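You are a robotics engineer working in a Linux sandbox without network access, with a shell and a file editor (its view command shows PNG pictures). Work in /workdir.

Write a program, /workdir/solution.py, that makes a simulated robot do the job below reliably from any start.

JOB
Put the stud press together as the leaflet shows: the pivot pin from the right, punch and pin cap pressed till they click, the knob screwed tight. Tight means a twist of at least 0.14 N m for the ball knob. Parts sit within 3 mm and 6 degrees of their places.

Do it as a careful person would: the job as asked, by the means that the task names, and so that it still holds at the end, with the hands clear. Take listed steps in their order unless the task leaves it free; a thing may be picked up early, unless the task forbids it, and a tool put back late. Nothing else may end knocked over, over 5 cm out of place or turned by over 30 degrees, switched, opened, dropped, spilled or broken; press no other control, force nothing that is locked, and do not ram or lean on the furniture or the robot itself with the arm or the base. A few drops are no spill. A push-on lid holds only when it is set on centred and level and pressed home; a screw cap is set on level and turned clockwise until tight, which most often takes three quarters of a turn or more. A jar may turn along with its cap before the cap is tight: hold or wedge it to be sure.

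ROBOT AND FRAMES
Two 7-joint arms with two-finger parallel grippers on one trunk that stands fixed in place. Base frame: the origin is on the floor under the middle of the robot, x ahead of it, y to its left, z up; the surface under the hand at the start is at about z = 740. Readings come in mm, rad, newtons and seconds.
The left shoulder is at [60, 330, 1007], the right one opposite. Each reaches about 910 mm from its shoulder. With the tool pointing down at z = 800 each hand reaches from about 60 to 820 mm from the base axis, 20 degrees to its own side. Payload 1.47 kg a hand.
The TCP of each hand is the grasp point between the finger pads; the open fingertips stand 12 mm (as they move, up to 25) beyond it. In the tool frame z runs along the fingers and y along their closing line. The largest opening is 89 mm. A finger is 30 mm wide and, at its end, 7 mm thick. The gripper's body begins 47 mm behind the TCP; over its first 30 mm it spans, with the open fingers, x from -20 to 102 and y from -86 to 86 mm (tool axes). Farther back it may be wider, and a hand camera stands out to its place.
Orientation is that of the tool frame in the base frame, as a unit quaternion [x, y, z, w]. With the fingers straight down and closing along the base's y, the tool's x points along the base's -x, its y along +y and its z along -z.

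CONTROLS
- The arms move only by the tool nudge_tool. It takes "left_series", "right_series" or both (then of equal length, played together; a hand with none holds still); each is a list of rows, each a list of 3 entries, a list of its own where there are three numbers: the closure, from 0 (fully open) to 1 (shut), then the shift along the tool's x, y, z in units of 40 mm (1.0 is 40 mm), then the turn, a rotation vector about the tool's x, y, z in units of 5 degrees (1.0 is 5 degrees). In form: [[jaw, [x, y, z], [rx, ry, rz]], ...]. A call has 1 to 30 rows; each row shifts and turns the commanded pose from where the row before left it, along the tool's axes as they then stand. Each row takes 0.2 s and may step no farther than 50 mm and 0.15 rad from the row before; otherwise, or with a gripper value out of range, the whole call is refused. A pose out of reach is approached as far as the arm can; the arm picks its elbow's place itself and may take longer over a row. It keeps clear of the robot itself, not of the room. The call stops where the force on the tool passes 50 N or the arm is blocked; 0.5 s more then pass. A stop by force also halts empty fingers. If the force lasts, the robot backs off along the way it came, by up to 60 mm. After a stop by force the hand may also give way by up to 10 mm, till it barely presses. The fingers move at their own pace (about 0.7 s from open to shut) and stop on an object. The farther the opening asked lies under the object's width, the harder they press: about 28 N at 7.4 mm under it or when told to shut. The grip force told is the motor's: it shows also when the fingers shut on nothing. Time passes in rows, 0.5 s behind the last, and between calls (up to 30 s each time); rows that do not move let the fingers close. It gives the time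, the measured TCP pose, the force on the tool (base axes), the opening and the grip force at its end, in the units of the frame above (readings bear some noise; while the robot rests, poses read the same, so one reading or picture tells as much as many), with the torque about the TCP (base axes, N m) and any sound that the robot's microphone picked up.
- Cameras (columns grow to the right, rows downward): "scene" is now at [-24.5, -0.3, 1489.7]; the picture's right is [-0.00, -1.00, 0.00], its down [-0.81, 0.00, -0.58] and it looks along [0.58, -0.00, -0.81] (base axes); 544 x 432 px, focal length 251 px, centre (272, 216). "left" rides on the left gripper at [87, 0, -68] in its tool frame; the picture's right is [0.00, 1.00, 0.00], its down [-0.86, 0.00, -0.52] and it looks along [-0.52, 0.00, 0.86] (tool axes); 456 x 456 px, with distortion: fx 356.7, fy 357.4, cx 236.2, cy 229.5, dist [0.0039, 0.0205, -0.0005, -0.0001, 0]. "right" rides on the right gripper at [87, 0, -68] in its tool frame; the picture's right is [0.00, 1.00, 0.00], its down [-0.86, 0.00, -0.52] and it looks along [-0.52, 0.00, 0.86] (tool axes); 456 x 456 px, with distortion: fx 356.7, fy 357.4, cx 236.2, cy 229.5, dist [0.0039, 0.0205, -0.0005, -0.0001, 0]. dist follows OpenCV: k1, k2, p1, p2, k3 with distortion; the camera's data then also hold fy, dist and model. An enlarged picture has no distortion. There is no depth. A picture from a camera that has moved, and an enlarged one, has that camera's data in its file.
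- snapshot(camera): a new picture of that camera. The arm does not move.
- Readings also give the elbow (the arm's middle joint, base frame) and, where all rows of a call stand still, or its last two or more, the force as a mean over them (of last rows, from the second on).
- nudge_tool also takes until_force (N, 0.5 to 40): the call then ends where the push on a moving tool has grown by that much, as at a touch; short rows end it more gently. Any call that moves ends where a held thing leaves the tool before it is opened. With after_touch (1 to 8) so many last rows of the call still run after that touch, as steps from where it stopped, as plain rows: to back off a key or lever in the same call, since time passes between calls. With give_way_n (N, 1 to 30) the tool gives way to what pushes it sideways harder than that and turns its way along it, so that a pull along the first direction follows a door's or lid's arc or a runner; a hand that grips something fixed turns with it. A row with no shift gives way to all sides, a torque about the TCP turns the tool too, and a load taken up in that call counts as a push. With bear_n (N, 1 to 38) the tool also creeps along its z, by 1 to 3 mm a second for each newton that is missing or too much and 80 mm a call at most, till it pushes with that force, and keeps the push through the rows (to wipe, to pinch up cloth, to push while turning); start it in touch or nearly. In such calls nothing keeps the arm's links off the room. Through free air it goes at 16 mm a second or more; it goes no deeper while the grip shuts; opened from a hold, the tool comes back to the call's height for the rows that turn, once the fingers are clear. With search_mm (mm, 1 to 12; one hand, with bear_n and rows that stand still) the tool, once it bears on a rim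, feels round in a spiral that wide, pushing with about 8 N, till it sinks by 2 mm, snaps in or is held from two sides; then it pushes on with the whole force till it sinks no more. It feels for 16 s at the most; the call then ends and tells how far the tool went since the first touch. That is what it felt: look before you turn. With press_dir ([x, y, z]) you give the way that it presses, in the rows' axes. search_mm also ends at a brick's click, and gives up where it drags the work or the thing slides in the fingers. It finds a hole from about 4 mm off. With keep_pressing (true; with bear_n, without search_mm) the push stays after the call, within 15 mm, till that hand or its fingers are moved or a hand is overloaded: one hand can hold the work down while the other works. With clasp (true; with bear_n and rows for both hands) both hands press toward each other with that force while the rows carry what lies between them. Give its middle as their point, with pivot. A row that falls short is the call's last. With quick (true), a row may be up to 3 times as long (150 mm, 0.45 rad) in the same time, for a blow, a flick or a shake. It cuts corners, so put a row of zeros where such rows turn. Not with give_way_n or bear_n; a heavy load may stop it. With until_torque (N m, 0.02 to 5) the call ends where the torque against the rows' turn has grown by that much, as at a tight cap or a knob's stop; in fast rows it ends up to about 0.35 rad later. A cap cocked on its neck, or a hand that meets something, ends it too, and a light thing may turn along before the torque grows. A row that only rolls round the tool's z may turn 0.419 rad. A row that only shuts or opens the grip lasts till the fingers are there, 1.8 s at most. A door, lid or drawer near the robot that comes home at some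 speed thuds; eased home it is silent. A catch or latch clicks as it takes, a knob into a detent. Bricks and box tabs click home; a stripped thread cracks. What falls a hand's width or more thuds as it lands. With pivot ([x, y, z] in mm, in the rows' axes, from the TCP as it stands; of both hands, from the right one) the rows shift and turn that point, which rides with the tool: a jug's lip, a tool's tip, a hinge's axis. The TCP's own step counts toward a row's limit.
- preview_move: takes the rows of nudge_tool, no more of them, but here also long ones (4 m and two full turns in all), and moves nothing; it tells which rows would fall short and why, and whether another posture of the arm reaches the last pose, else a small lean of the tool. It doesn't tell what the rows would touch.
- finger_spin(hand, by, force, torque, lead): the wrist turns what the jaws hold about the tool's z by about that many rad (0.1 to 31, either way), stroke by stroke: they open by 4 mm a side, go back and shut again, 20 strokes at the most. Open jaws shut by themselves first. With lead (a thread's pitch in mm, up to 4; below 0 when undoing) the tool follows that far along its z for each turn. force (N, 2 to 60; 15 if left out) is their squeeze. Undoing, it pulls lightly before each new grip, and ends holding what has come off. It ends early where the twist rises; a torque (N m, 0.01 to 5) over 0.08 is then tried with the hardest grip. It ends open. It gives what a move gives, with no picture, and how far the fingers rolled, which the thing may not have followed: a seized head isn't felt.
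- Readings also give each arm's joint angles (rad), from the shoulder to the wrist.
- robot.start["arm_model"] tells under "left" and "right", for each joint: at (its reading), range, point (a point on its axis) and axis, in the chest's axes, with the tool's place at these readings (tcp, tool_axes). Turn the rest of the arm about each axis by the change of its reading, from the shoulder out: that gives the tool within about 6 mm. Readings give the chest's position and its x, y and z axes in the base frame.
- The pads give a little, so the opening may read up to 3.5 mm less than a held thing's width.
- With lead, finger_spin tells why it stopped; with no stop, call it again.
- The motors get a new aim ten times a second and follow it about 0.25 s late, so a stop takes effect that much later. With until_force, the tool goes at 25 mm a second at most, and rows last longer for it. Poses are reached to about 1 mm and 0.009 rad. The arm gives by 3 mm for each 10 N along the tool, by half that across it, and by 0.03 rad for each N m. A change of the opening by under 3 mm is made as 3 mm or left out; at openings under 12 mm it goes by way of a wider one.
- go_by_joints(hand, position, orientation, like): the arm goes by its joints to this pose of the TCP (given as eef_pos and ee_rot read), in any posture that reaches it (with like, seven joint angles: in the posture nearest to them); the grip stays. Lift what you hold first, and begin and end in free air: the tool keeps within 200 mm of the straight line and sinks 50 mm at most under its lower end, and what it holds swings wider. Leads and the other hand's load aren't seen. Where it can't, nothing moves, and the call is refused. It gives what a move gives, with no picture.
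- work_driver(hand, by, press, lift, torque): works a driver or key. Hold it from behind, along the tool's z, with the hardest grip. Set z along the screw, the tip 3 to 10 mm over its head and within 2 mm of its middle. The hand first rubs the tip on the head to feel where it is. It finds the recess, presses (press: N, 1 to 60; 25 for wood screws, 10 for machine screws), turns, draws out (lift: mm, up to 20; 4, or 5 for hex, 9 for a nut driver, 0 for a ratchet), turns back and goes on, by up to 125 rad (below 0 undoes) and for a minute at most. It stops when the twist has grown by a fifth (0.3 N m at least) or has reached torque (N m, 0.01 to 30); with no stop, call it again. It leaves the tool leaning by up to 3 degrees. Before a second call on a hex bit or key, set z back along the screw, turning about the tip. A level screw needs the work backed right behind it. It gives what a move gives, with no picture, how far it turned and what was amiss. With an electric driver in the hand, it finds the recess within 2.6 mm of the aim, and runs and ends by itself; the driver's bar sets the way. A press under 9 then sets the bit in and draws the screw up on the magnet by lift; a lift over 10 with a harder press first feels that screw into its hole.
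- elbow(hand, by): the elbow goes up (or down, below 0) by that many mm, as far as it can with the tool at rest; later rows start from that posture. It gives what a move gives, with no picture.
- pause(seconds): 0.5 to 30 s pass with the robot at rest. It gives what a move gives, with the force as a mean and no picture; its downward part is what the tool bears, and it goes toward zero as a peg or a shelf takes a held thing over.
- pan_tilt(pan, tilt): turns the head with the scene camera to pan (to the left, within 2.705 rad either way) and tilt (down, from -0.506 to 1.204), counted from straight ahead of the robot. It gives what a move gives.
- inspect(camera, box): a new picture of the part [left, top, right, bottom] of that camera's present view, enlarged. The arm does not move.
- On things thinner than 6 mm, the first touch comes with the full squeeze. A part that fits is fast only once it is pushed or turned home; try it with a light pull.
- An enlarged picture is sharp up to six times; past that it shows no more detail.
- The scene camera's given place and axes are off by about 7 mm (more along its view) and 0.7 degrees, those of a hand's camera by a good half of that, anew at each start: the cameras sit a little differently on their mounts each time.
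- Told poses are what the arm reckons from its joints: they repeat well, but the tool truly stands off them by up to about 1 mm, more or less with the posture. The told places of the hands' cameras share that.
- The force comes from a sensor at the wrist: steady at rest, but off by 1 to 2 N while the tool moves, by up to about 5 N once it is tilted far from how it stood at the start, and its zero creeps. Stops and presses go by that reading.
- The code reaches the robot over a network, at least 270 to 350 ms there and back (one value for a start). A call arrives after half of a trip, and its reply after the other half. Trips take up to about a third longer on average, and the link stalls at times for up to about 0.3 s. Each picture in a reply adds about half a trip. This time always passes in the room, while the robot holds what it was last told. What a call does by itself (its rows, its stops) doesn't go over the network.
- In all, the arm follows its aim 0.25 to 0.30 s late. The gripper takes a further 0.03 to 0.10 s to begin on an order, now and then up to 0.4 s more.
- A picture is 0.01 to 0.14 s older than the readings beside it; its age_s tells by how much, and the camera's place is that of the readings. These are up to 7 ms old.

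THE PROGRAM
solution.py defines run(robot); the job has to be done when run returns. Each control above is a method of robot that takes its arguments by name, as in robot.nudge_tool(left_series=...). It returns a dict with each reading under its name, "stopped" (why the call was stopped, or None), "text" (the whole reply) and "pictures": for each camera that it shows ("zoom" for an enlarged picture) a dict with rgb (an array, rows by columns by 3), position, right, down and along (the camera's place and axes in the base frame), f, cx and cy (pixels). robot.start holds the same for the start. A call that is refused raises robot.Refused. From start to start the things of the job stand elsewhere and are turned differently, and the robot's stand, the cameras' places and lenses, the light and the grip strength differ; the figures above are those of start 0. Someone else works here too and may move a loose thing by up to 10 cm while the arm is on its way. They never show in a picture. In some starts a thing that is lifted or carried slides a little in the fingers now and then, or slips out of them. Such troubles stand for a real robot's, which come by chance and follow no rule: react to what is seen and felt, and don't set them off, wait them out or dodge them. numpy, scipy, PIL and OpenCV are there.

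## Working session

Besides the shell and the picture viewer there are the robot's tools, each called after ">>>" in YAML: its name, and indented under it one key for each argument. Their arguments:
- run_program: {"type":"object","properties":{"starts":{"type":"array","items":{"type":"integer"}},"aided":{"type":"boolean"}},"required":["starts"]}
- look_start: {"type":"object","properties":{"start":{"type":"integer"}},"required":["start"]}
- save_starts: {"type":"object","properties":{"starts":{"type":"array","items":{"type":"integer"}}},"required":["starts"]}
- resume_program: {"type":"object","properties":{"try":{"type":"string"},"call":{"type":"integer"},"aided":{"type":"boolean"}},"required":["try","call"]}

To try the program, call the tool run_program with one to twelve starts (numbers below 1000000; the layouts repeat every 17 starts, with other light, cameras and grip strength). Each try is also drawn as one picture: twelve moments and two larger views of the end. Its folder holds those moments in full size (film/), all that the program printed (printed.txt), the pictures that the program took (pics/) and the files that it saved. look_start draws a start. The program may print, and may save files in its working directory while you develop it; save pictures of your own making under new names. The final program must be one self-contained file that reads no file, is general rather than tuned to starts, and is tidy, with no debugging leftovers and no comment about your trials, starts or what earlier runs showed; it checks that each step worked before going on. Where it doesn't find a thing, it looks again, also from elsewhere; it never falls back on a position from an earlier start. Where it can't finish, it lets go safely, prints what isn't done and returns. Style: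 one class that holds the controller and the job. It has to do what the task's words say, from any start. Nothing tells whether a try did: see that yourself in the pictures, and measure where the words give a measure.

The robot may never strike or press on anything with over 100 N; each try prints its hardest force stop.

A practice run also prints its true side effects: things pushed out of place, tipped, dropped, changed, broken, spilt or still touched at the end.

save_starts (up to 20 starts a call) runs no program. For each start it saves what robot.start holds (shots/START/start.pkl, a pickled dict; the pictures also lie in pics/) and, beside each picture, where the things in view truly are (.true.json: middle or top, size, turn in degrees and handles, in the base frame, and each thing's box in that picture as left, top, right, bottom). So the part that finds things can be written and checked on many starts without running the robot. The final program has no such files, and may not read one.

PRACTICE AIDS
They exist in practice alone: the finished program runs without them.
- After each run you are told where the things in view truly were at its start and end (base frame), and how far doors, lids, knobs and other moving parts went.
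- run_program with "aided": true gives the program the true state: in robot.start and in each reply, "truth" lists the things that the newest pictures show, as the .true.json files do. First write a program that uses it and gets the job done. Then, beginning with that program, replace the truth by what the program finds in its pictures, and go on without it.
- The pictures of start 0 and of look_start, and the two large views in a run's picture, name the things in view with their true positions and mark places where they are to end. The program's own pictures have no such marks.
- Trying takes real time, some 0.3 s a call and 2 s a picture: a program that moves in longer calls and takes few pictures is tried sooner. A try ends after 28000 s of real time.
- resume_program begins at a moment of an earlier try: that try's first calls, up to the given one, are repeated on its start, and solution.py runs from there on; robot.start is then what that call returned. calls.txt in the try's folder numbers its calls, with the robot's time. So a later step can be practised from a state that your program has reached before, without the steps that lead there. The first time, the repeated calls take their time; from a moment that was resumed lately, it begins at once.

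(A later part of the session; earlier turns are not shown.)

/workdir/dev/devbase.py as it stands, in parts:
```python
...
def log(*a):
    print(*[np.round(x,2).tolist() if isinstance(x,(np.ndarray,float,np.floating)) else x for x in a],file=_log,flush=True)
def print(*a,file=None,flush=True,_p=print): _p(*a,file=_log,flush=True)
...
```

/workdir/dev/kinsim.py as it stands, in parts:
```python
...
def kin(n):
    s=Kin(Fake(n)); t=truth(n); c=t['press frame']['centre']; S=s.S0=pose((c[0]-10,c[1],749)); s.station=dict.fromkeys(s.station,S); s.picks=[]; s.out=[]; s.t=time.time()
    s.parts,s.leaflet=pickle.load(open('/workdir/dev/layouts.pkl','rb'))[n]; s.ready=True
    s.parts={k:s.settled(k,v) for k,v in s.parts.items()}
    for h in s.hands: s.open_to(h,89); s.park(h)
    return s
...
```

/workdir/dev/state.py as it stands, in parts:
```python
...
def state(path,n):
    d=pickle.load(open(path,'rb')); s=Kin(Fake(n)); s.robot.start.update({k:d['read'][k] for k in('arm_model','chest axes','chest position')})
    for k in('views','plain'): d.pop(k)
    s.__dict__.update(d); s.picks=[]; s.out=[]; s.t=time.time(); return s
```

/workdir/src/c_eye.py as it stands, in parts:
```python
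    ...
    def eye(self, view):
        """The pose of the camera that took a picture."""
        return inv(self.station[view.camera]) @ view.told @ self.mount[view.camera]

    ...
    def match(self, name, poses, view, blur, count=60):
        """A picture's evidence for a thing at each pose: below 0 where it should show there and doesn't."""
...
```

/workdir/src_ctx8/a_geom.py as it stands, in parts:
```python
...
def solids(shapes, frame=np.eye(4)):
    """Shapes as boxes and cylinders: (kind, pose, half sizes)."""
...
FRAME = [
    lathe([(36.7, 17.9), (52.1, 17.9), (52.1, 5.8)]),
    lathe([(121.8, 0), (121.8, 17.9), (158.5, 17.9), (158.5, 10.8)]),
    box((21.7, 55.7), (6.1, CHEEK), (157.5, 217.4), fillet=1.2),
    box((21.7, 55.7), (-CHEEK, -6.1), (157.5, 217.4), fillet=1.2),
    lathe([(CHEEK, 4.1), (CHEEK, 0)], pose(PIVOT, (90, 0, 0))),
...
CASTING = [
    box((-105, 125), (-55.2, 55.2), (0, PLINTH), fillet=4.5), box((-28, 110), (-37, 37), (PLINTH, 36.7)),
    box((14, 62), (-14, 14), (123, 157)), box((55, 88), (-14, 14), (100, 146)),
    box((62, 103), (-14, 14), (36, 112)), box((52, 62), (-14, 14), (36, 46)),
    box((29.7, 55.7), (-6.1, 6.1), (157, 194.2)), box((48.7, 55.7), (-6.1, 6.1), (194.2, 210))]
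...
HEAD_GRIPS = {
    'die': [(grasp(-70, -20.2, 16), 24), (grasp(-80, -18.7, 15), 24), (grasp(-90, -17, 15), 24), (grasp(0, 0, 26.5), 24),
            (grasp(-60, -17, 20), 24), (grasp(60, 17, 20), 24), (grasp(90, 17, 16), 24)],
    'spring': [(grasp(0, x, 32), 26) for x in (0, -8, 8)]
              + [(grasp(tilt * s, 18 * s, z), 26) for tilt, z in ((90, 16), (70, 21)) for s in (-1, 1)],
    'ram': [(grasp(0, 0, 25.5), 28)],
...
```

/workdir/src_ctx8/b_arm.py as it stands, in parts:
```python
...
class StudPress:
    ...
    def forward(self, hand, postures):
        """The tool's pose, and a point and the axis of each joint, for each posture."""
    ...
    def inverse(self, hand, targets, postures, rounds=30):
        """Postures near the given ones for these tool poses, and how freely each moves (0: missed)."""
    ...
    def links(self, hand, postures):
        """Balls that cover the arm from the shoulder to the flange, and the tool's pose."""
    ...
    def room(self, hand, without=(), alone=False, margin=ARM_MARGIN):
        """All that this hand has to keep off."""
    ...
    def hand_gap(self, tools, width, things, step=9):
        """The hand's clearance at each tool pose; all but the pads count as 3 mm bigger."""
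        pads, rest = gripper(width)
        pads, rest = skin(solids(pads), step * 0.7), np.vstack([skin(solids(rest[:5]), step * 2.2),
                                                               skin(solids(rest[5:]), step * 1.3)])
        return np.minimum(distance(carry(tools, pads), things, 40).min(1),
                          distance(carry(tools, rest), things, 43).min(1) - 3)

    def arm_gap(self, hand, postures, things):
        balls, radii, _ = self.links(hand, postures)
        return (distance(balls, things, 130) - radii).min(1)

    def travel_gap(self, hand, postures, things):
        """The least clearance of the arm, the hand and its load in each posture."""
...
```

View /tmp/m.png

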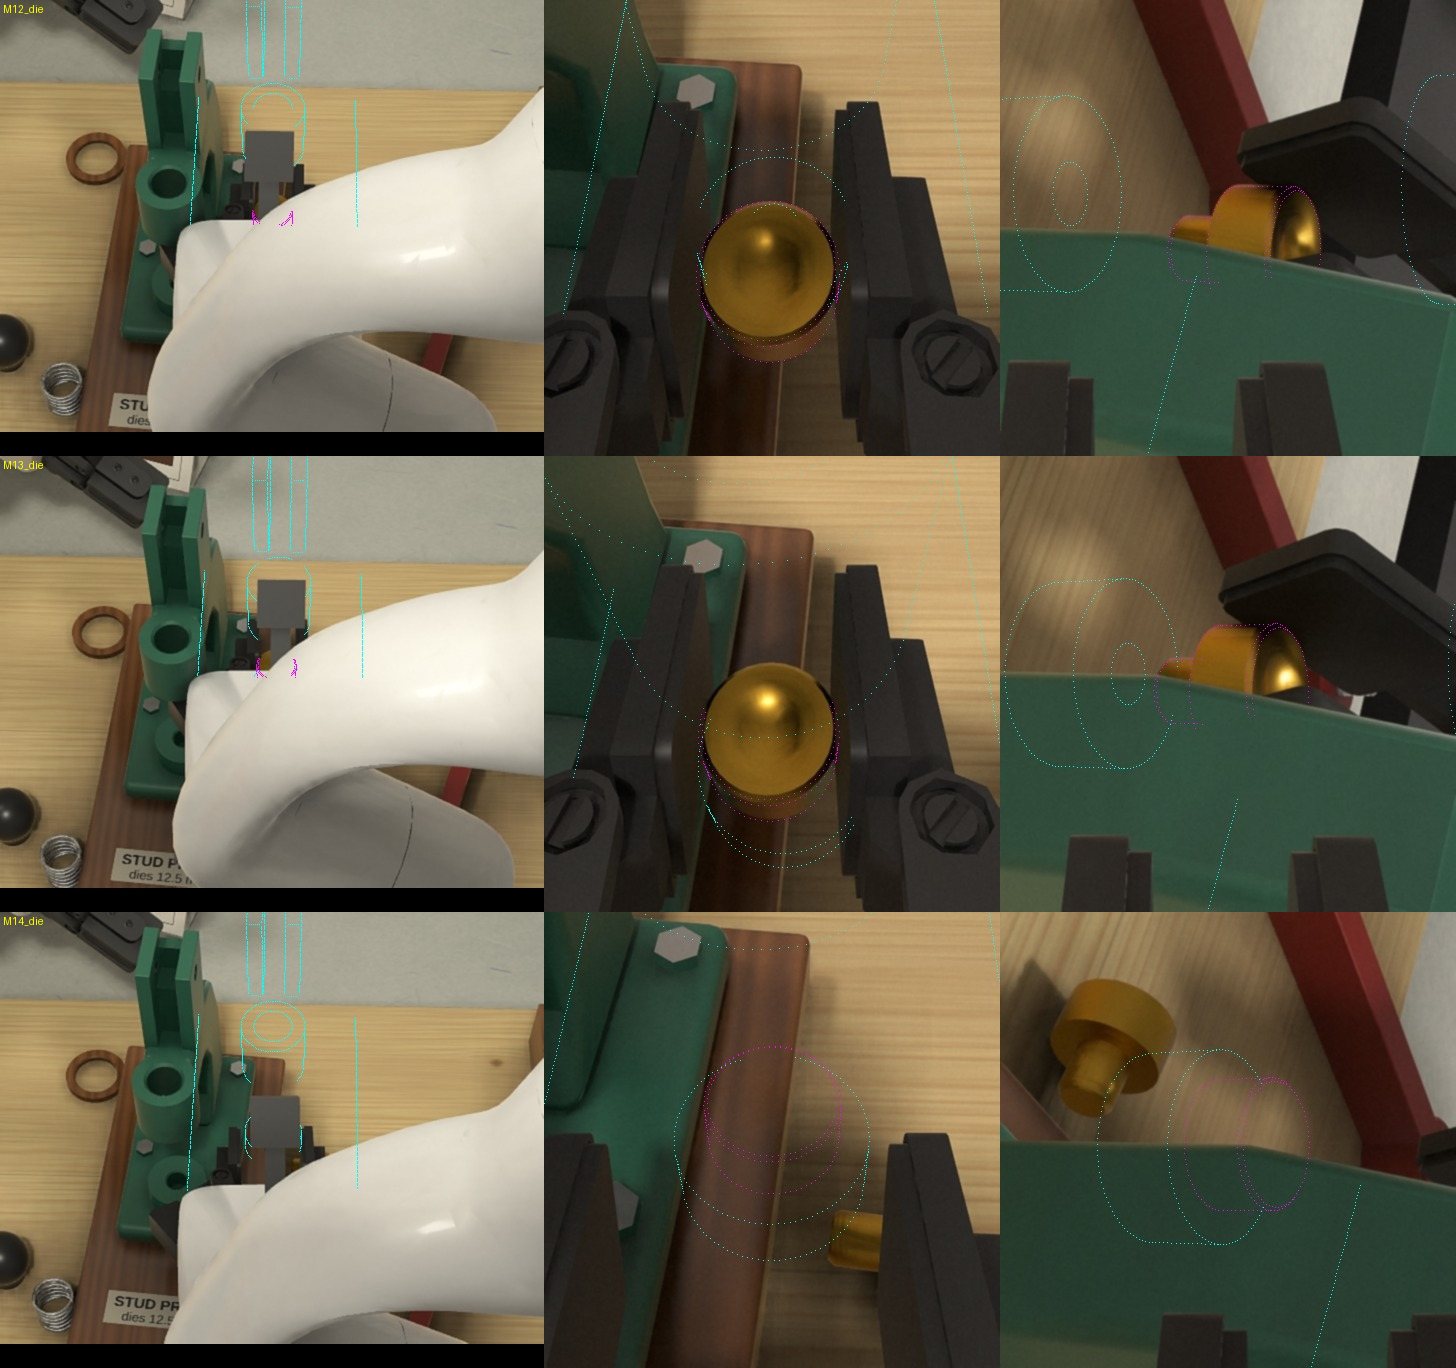

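```bash
cd /workdir && grep -c "leant" runs/0[34]*/log.txt | grep -v ":0"; grep -h "leant" runs/0[34]*/log.txt | cut -c1-220; grep -n "" runs/044_start69/calls.txt | sed -n '120,123p' | cut -c1-420; cat dev/state.py
```

```text
runs/044_start69/log.txt:1
#121 t228 go_by r [-50.6, -0.4, 268.6] w 24.0 F [-0.5, 0.1, -1.0]  ('dq', 0.01, [0.3, -0.4, 0.8, 2.5, -1.3, 0.8, 2.2]) the right wrist leant on something, up to 16 N
120:120 224.3 s go_by_joints
121:121 227.5 s go_by_joints
122:122 229.0 s go_by_joints
123:123 230.5 s go_by_joints
# offline: load a checkpoint of a run into a Kin robot
import sys
_a=sys.argv; sys.argv=['x']; __name__='x'
exec(open('/workdir/dev/kinsim.py').read()); sys.argv=_a
def state(path,n):
    d=pickle.load(open(path,'rb')); s=Kin(Fake(n)); s.robot.start.update({k:d['read'][k] for k in('arm_model','chest axes','chest position')})
    for k in('views','plain'): d.pop(k)
    s.__dict__.update(d); s.picks=[]; s.out=[]; s.t=time.time(); return s
```

```bash
cd /workdir && export OMP_NUM_THREADS=1; cat > /tmp/t4.py <<'EOF'
exec(open('/workdir/dev/state.py').read())
s=kin(1); h='right'
qa=np.array([0.9, 0.8, -0.5, 1.5, -0.1, 2.1, 2.6]); qb=np.array([0.3, -0.4, 0.8, 2.5, -1.3, 0.8, 2.2])
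def fit(q,p):
    T=s.forward(h,q[None])[0][0]; print('fk',T[:3,3],'log',p); T[:3,3]=p; return s.inverse(h,T[None],q[None],20)[0][0]
qa=fit(qa,[-19.3,-238.5,158.1]); qb=fit(qb,[-50.6,-0.4,268.6])
s.read['right_grip_width']=24; s.held={h:('die',HEAD_GRIPS['die'][0][0])}; s.parts.pop('die')
way=np.linspace(qa,qb,13); T=s.forward(h,way)[0]; fr=solids(FRAME+CASTING)
B,R,_=s.links(h,way)
for q,t,g,a,hg,b in zip(way,T,s.travel_gap(h,way,s.room(h)),s.arm_gap(h,way,fr),s.hand_gap(T,24,fr),B): print(t[:3,3].round(),t[:3,2].round(2),'gap',round(g),'arm-frame',round(a),'hand-frame',round(hg),'wrist',b[10].round(),'flange',b[13].round())
Ta,Tb=T[0],T[-1]
print('cartesian')
from scipy.spatial.transform import Slerp
sl=Slerp([0,1],Rotation.from_matrix([Ta[:3,:3],Tb[:3,:3]])); q=qa
for u in np.linspace(0,1,9):
    t=np.eye(4); t[:3,:3]=sl(u).as_matrix(); t[:3,3]=Ta[:3,3]*(1-u)+Tb[:3,3]*u; q=s.inverse(h,t[None],q[None],20)[0][0]
    print(t[:3,3].round(),round(s.hand_gap(t[None],24,fr)[0]),round(s.arm_gap(h,q[None],fr)[0]))
EOF
timeout 200 python3 /tmp/t4.py; ls runs/044_start69/film | head -20
```

```text
fk [ -22.64 -218.07  146.01] log [-19.3, -238.5, 158.1]
fk [-37.57  -5.43 282.1 ] log [-50.6, -0.4, 268.6]
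[ -19. -238.  158.] [-0.69 -0.65 -0.31] gap 35 arm-frame 35 hand-frame 40 wrist [112. -67. 299.] flange [146. -82. 233.]
[ -12. -243.  153.] [-0.6  -0.7  -0.38] gap 39 arm-frame 39 hand-frame 40 wrist [ 94. -67. 310.] flange [132. -74. 244.]
[  -2. -242.  151.] [-0.49 -0.75 -0.45] gap 35 arm-frame 35 hand-frame 40 wrist [ 73. -65. 324.] flange [114. -63. 260.]
[   9. -234.  153.] [-0.35 -0.77 -0.53] gap 28 arm-frame 28 hand-frame 40 wrist [ 48. -61. 340.] flange [ 92. -48. 280.]
[  20. -220.  158.] [-0.19 -0.78 -0.6 ] gap 33 arm-frame 33 hand-frame 40 wrist [ 19. -56. 358.] flange [ 65. -33. 302.]
[  30. -200.  169.] [-0.01 -0.76 -0.65] gap 40 arm-frame 41 hand-frame 40 wrist [-13. -52. 376.] flange [ 33. -18. 326.]
[  37. -174.  184.] [ 0.17 -0.71 -0.68] gap 33 arm-frame 58 hand-frame 33 wrist [-48. -49. 393.] flange [ -5.  -5. 348.]
[  40. -145.  204.] [ 0.36 -0.63 -0.68] gap 28 arm-frame 60 hand-frame 28 wrist [-85. -47. 407.] flange [-47.   6. 368.]
[  35. -114.  225.] [ 0.53 -0.53 -0.65] gap 35 arm-frame 60 hand-frame 35 wrist [-124.  -46.  417.] flange [-93.  14. 382.]
[ 24. -82. 245.] [ 0.69 -0.42 -0.6 ] gap 40 arm-frame 60 hand-frame 40 wrist [-163.  -47.  420.] flange [-141.   18.  389.]
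[  4. -51. 262.] [ 0.8  -0.29 -0.52] gap 28 arm-frame 60 hand-frame 31 wrist [-201.  -50.  418.] flange [-189.   18.  386.]
[-21. -23. 270.] [ 0.89 -0.15 -0.43] gap 36 arm-frame 60 hand-frame 39 wrist [-237.  -55.  409.] flange [-234.   14.  375.]
[-51.  -0. 269.] [ 0.93 -0.02 -0.36] gap 40 arm-frame 60 hand-frame 40 wrist [-268.  -61.  394.] flange [-275.    4.  354.]
cartesian
[ -19. -238.  158.] 40 35
[ -23. -209.  172.] 21 -3
[ -27. -179.  186.] 2 -6
[ -31. -149.  200.] 8 41
[ -35. -119.  213.] 36 60
[-39. -90. 227.] 35 60
[-43. -60. 241.] 40 60
[-47. -30. 255.] 40 60
[-51.  -0. 269.] 40 60
00_0s.png
01_42s.png
02_68s.png
03_134s.png
04_188s.png
05_270s.png
06_335s.png
07_497s.png
08_731s.png
09_954s.png
10_1108s.png
11_1293s.png
```

```bash
cd /workdir && cat > /tmp/t6.py <<'EOF'
import re,glob,numpy as np
rows=[]
for d in sorted(glob.glob('/workdir/runs/04[1234]*')):
    T={int(l.split()[0]):float(l.split()[1]) for l in open(d+'/calls.txt') if l[0].isdigit()}
    last=None
    for l in open(d+'/log.txt'):
        m=re.match(r"#(\d+) t\d+ go_by (\w) (\[.*?\]).*\('dq', [\d.]+, (\[.*?\])\)",l)
        if m:
            n=int(m[1]); cur=(n,m[2],np.array(eval(m[3])),np.array(eval(m[4])))
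            if last and last[0]==n-1 and last[1]==cur[1]: rows.append((abs(cur[3]-last[3]).max(),np.linalg.norm(cur[2]-last[2]),T[n]-T[n-1],d[-11:],n,np.linalg.norm(cur[3]-last[3])))
            last=cur
        elif 'REFUSED' in l: last=None
a=np.array([r[:3] for r in rows]); print(len(a))
for lo in np.arange(0.05,1.6,0.1):
    s=a[(a[:,0]>lo)&(a[:,0]<lo+.1)]
    if len(s): print(round(lo+.05,1),len(s),np.percentile(s[:,2],[0,10,50,90,97,100]).round(1))
print([r for r in rows if r[3]=='044_start69' and r[4]==121])
EOF
python3 /tmp/t6.py
```

```text
2389
0.1 9 [1.1 1.1 1.2 1.5 1.9 2. ]
0.2 68 [1.2 1.3 1.3 1.4 2.1 2.1]
0.3 62 [1.3 1.3 1.4 1.5 1.8 2.2]
0.4 25 [1.4 1.4 1.5 1.7 1.7 1.7]
0.5 22 [1.5 1.5 1.7 2.4 2.5 2.5]
0.6 17 [1.6 1.7 1.8 2.4 2.6 2.7]
0.7 189 [1.7 1.8 1.9 2.  2.1 2.6]
0.8 675 [ 1.7  1.9  2.   2.1  2.6 22.9]
0.9 403 [ 1.9  2.   2.1  2.2  2.4 32.1]
1.0 241 [ 2.   2.1  2.2  2.3  3.  21.2]
1.1 167 [ 2.1  2.2  2.3  2.4  2.6 17.8]
1.2 201 [2.2 2.3 2.4 2.5 2.7 3.3]
1.3 117 [2.4 2.4 2.5 2.6 2.7 3.3]
1.4 85 [2.5 2.6 2.7 2.8 3.3 3.5]
1.5 99 [2.6 2.7 2.7 2.8 2.9 3.3]
1.6 7 [2.7 2.8 2.8 2.9 2.9 2.9]
[(np.float64(1.3), np.float64(264.3511868707988), 3.1999999999999886, '044_start69', 121, np.float64(2.7892651361962706))]
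```

```bash
cd /workdir && cat >> /tmp/t6.py <<'EOF'
b=np.array([(r[0],r[1],r[5],r[2]) for r in rows if r[2]<6]); X=np.c_[np.ones(len(b)),b[:,:3]]; w=np.ones(len(b),bool)
for _ in range(5):
    c=np.linalg.lstsq(X[w],b[w,3],rcond=None)[0]; e=b[:,3]-X@c; w=abs(e)<0.25
print(c,e[w].std(),w.mean()); print(np.histogram(e,[-1,-.2,-.1,0,.1,.2,.3,.4,.5,.6,.7,.8,1,2,5])[0])
R=[r for r in rows if r[2]<6]
for r,x in zip(R,e):
    if x>0.45 and r[0]>0.65: print(r[3],r[4],round(r[0],1),round(r[1]),round(r[5],1),round(x,2),end=' | ')
EOF
python3 /tmp/t6.py | tail -3
```

```text
[1.09420518e+00 1.05851872e+00 7.66602484e-05 2.55785525e-02] 0.08089747463387548 0.9634146341463414
[  3 188 928 881 263  37   8   1   5  13  33  16   2   0]
041_start47 459 0.9 428 1.7 0.88 | 041_start47 474 1.2 222 2.0 0.87 | 041_start48 57 0.8 201 1.1 0.72 | 041_start48 130 1.0 432 1.4 0.78 | 041_start48 138 1.4 411 1.8 0.65 | 041_start48 139 0.9 494 1.5 0.88 | 041_start48 150 1.4 330 2.0 0.65 | 041_start48 368 1.3 192 1.9 0.77 | 041_start53 65 1.2 182 1.9 0.77 | 041_start53 66 1.1 266 1.7 0.68 | 041_start53 109 1.4 292 2.2 0.55 | 041_start56 218 1.2 424 1.8 0.76 | 041_start56 219 1.2 398 1.8 0.66 | 041_start56 403 1.4 44 1.6 0.88 | 041_start58 159 1.4 344 2.0 0.75 | 041_start58 241 1.4 242 1.8 0.76 | 041_start58 260 0.8 265 1.5 0.8 | 042_start57 65 0.9 155 1.5 0.6 | 042_start57 66 0.8 244 1.6 0.9 | 042_start57 133 0.9 406 1.5 0.78 | 042_start57 208 0.9 149 1.1 0.61 | 042_start62 322 0.8 11 0.9 0.74 | 042_start63 158 0.8 82 0.9 1.03 | 042_start63 280 0.8 120 1.2 0.92 | 042_start63 299 0.8 267 1.4 1.0 | 043_start49 256 0.9 295 1.7 0.79 | 043_start49 257 1.0 254 1.8 0.78 | 043_start49 284 1.0 771 1.4 0.65 | 043_start49 989 0.9 153 1.1 0.71 | 043_start62 153 0.8 170 1.1 0.72 | 043_start62 259 0.8 185 1.0 0.72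 | 043_start66 51 0.8 251 1.4 0.7 | 043_start66 52 0.8 241 1.5 0.8 | 043_start66 284 0.8 91 1.0 0.83 | 043_start66 405 1.0 202 1.2 0.6 | 043_start67 107 1.0 218 1.6 0.89 | 044_start68 85 0.7 11 0.8 0.74 | 044_start68 155 1.0 445 1.5 0.78 | 044_start68 168 1.0 280 1.6 0.59 | 044_start68 197 1.5 40 1.7 0.57 | 044_start68 225 0.9 60 1.3 0.71 | 044_start68 290 0.8 83 0.9 0.73 | 044_start69 121 1.3 264 2.8 0.64 | 044_start69 182 0.8 298 1.3 0.8 | 044_start69 239 0.8 262 1.4 0.8 | 044_start69 284 0.8 73 0.9 0.73 | 044_start69 410 0.8 258 1.3 0.7 | 044_start72 203 1.0 511 1.3 0.77 | 044_start72 307 1.1 244 1.5 0.78 | 044_start72 904 0.8 271 1.3 0.71 | 044_start72 907 1.0 221 1.3 0.7 | 044_start74 425 0.9 76 1.3 0.51 | 044_start74 459 0.8 254 1.2 0.81 | 044_start74 796 1.1 161 1.4 0.79 | 
```

```bash
cd /workdir && export OMP_NUM_THREADS=1; sed -i 's/np.linalg.norm(cur\[3\]-last\[3\])))/np.linalg.norm(cur[3]-last[3]),last,cur))/' /tmp/t6.py; cat > /tmp/t7.py <<'EOF'
import io,contextlib
with contextlib.redirect_stdout(io.StringIO()): exec(open('/tmp/t6.py').read())
RR,ee=R,e
exec(open('/workdir/dev/state.py').read())
s=kin(1); out=[]
for r,x in zip(RR,ee):
    h='left' if r[7][1]=='l' else 'right'; way=np.linspace(r[6][3],r[7][3],15); T=s.forward(h,way)[0]; P=T[:,:3,3]
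    d=P[-1]-P[0]; u=np.clip((P-P[0])@d/(d@d+1e-9),0,1); dev=norm(P-P[0]-u[:,None]*d,axis=1).max(); sink=min(P[0,2],P[-1,2])-P[:,2].min()
    out.append((x,dev,sink))
    if x>0.5 and r[0]>0.65 and r[3]>'041_start50' and len([o for o in out if o[0]>.5])%2 or (r[3],r[4])==('044_start69',121): print(r[3][-2:],r[4],h[0],'dev',round(dev),'sink',round(sink),r[6][3],r[7][3],r[6][2].round(),r[7][2].round())
o=np.array(out); print('normal dev',np.percentile(o[o[:,0]<.4,1],[50,90,99,100]),'sink',np.percentile(o[o[:,0]<.4,2],[50,90,99,100]))
EOF
timeout 200 python3 /tmp/t7.py | sed 's/  */ /g'
```

```text
53 65 l dev 46 sink 2 [ 1.6 0.5 -0.5 2.4 0.3 -0.9 0.1] [ 1.6 0.2 -0.3 2.3 -0.5 0.3 1.2] [ -26. -188. 190.] [-173. -162. 87.]
53 109 l dev 55 sink 0 [ 1.3 0.2 -0.9 1.7 -1.4 0.1 -2.1] [ 0.8 -0. -0. 1.7 0. 1.4 -2.4] [250. 12. 471.] [ -8. -0. 336.]
56 219 r dev 36 sink 0 [ 0.6 -0.2 -0.6 1.4 0.2 1.9 -2.3] [ 0.1 1. 0.1 1. 1.1 2. -2. ] [ -79. -345. 513.] [ 21. -58. 255.]
58 159 l dev 100 sink 0 [ 0.1 0.4 -0.2 2.3 2. 2.3 -0.9] [ 0.8 -0.5 -0.4 2.1 0.6 2.3 -1.6] [-30. 120. 370.] [-368. 156. 415.]
58 241 l dev 40 sink 0 [-0.3 1.1 0.2 0.9 1.1 2.1 -2.1] [ 0.1 0.4 0.8 1.2 -0.3 1.6 -2.4] [ 92. 190. 236.] [ -0. 0. 355.]
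57 66 l dev 19 sink 0 [ 1.6 -0.4 -1.1 2.2 1. 0.8 -1.8] [ 1. 0.4 -1. 2.3 1.6 1.5 -2.6] [ 0. 50. 369.] [ -0. 135. 140.]
57 133 l dev 44 sink 0 [ 0.2 0.1 -0.3 1.7 1. 1.8 -1.6] [-0.3 -0.2 -0.3 1.7 1.9 2.5 -0.9] [ 33. 174. 398.] [-168. 322. 718.]
57 208 r dev 9 sink 0 [ 0.6 0. -0.9 1.3 -0.1 2.4 -0.1] [ 0.9 0.3 -0.7 1.4 -0.4 2.2 0.8] [-116. -392. 463.] [ -32. -282. 408.]
62 322 r dev 2 sink 0 [ 1.9 -0.6 -1.2 1.8 -0.5 1.7 -1.6] [ 1.7 -0.5 -1. 1.9 -0.5 1.5 -0.8] [ -20. -152. 349.] [ -10. -150. 352.]
63 280 l dev 12 sink 0 [ 0.1 0.5 0.2 1.2 0.5 1.8 -1.5] [ 0.3 0.3 0.6 1.3 -0.2 1.6 -2.3] [ 57. 101. 321.] [ 0. 0. 355.]
49 256 r dev 82 sink 0 [ 1.5 -1. -0.6 1.7 -0.7 2.3 -2.5] [ 0.7 -0.1 0.1 1.2 -0.3 2.2 -1.8] [-125. -434. 463.] [-127. -143. 505.]
49 284 l dev 140 sink 0 [ 1. 0.2 -1.6 1.3 -0.7 1.1 0.3] [ 1.7 0.3 -1.2 1.7 0.3 1.3 0.4] [ 41. 672. 642.] [ 1. 0. 265.]
62 259 l dev 8 sink 0 [ 1.5 -1. -0.6 1.7 -0.7 2.3 -2.5] [ 1.4 -0.6 -0.6 1.6 -0.4 2. -1.7] [-124. 461. 466.] [-100. 281. 502.]
66 52 r dev 25 sink 0 [ 0.9 -0.8 -0.3 2. -1.1 1.4 -1.6] [ 1.5 -1.3 -0.7 2. -0.8 2.2 -2.4] [ -16. -364. 577.] [-127. -434. 374.]
66 405 r dev 18 sink 0 [ 0.2 0.4 -0.4 2.1 1.5 1.8 1.4] [ 0.3 0. -0.3 2.1 0.9 1.9 0.4] [ 40. -179. 206.] [-121. -129. 316.]
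67 107 l dev 67 sink 0 [ 1.6 -0.3 -0.8 1.9 0.9 0.4 -1.8] [ 1.3 -0. -0.5 1.7 0. 1.4 -2.4] [ 76. -82. 519.] [ -9. -0. 336.]
68 85 l dev 1 sink 0 [ 2.2 -0.6 -1.3 1.7 -0.4 1.7 -1.4] [ 2. -0.5 -1.2 1.8 -0.5 1.5 -0.7] [-19. 153. 346.] [ -8. 151. 348.]
68 168 l dev 95 sink 0 [ 0.7 -0.3 0. 1.7 -0.6 1.7 -2.4] [ 1.5 -1.3 -0.7 2. -0.8 2.2 -2.4] [-25. 224. 483.] [-124. 462. 374.]
68 225 l dev 28 sink 5 [ 0.6 1. 0.9 1.1 -1.4 1.8 1.6] [ 1.1 0.6 -0. 1.6 -1.2 1.3 1.8] [ 63. -88. 183.] [ 15. -80. 148.]
69 121 r dev 77 sink 3 [ 0.9 0.8 -0.5 1.5 -0.1 2.1 2.6] [ 0.3 -0.4 0.8 2.5 -1.3 0.8 2.2] [ -19. -238. 158.] [-51. -0. 269.]
69 182 r dev 34 sink 0 [ 1.6 -0.6 -0.5 2.2 -1. 1.5 -1.6] [ 1.4 -1.2 -0.7 2. -0.7 2.1 -2.4] [ -24. -138. 370.] [ -74. -432. 375.]
69 284 l dev 2 sink 0 [ 0.9 -0.9 -0.2 2.1 -0.3 1.7 -0. ] [ 1.1 -1. -0.3 2.1 -0.5 1.8 -0.8] [-120. 219. 434.] [-118. 291. 442.]
72 203 r dev 44 sink 0 [ 1.2 -0.2 -0.1 1.7 -0.5 1.6 -2.4] [ 0.9 0.8 0.4 1.3 -0.3 1.1 -2.4] [ -47. -104. 476.] [-125. 219. 87.]
72 907 l dev 21 sink 0 [ 1.5 0. -1.6 1.4 -0. 1.6 -0.5] [ 1.4 0.1 -1.2 1.9 0.1 1.2 0.5] [111. 325. 433.] [127. 186. 263.]
74 425 r dev 5 sink 0 [-0.1 1. 0.9 0.4 0.3 2.4 -1. ] [-0.3 0.8 1.2 1. -0.3 2.2 -0.1] [ 37. -95. 406.] [ 19. -98. 332.]
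74 796 r dev 15 sink 0 [-0.5 0.5 0.3 1.9 1.1 1.7 1.8] [-0. 0.1 0.1 1.9 0.6 1.8 0.7] [ 60. -181. 211.] [ -74. -128. 282.]
normal dev [ 10.08 48.83 76.12 306.4 ] sink [ 0. 0. 32.87 64.79]
```

```bash
cd /workdir && ls runs/044_start69 | grep -v "^M" ; cat > solution.py <<'EOF'
def run(robot):
    s=robot.start
    print(s['text'][:1500])
    r=robot.inspect(camera='scene',box=[150,120,400,320])
EOF
```

```text
calls.txt
film
film.png
log.txt
pics
printed.txt
solution.py
```

>>> resume_program:
  try: "044_start69"
  call: 121
  aided: true

```text
start 69: the program ran to its end; ended at 228 s after 1 calls; force stops 0; side effects: press die is still touched; picture: runs/045_start69/film.png
truly, at the start (base frame, mm): cup die middle [400.0, -185.0, 791.0], turned -90.0 degrees; return spring middle [308.0, 117.0, 762.0], turned -117.0 degrees; press ram middle [399.0, 244.0, 797.0], turned 9.0 degrees; press lever middle [355.0, -98.0, 765.0], turned -108.0 degrees; pivot pin middle [510.0, -185.0, 777.0], turned 90.0 degrees; stud punch middle [455.0, -185.0, 792.0], turned -90.0 degrees; ball knob middle [340.0, 177.0, 768.0], turned -152.0 degrees; folded teal t-shirt middle [435.0, 386.0, 770.0], turned -89.0 degrees; press frame middle [430.0, 10.0, 857.0], turned -90.0 degrees; folded teal t-shirt middle [441.0, 392.0, 750.0], turned -91.0 degrees; press board middle [425.0, 10.0, 765.0], turned -90.0 degrees; yellow t-shirt middle [360.0, -377.0, 766.0], its own corners (two of the hem, then the upper outer ends) [[416.0, -332.0, 760.0], [414.0, -364.0, 745.0], [357.0, -349.0, 745.0], [414.0, -481.0, 745.0]], the middle of its top edge [326.0, -393.0, 748.0], 23% lying open; stud press leaflet middle [785.0, 255.0, 873.0], turned -107.0 degrees
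truly, at the end (base frame, mm): cup die middle [376.0, 9.0, 993.0], turned 66.0 degrees; return spring middle [308.0, 117.0, 762.0], turned -117.0 degrees; press ram middle [399.0, 244.0, 797.0], turned 9.0 degrees; press lever middle [355.0, -98.0, 765.0], turned -108.0 degrees; pivot pin middle [510.0, -185.0, 777.0], turned 90.0 degrees; stud punch middle [455.0, -185.0, 792.0], turned -90.0 degrees; pin cap middle [275.0, 169.0, 747.0], turned 164.0 degrees; ball knob middle [340.0, 177.0, 768.0], turned -152.0 degrees; press frame middle [356.0, 48.0, 857.0], turned -91.0 degrees; press board middle [425.0, 10.0, 765.0], turned -90.0 degrees; folded teal t-shirt middle [435.0, 386.0, 770.0], turned -89.0 degrees; folded teal t-shirt middle [441.0, 392.0, 750.0], turned -91.0 degrees
time: 227.5
left_eef_pos: [344.2, 422.9, 1123.0]
left_ee_rot: [-0.018, 1.0, -0.001, -0.003]
left_ft_force: [0.0, -0.3, -0.5]
left_ft_torque: [0.04, 0.01, 0.0]
left_grip_width: 12.0
left_gripper_force: 0.1
left_joint angles: [1.461, -1.274, -0.661, 2.005, -0.784, 2.169, -2.379]
left_elbow: [63.0, 600.1, 1132.1]
right_eef_pos: [369.8, 9.1, 1017.0]
right_ee_rot: [0.818, -0.002, 0.575, 0.003]
right_ft_force: [-0.5, 0.1, -1.0]
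right_ft_torque: [0.0, -0.11, 0.01]
right_grip_width: 24.0
right_gripper_force: 27.8
right_joint angles: [0.319, -0.377, 0.84, 2.52, -1.335, 0.841, 2.152]
right_elbow: [-23.9, -316.8, 1292.0]
the right wrist leant on something, up to 16 N
chest position: [-0.3, -0.2, 1006.9]
chest axes: [[1.0, 0.0, 0.0], [0.0, 1.0, 0.0], [0.0, 0.0, 1.0]]
head pan, tilt: [0.016, 1.031]
```

```bash
cd /workdir && wc -l src/*.py && cat dev/build.sh dev/e8.py
```

```text
  399 src/a_geom.py
  329 src/b_arm.py
  437 src/c_eye.py
  480 src/d_job.py
 1645 total
#!/bin/bash
# dev build: sources + dev helpers + given experiment
cd /workdir; cat src/[a-y]_*.py dev/devbase.py "$@" > solution.py; python3 -m py_compile solution.py
def run(robot):
    s=Dev(robot)
    if 'truth' in robot.start: s.S0=s.true_station()
    s.run()
```

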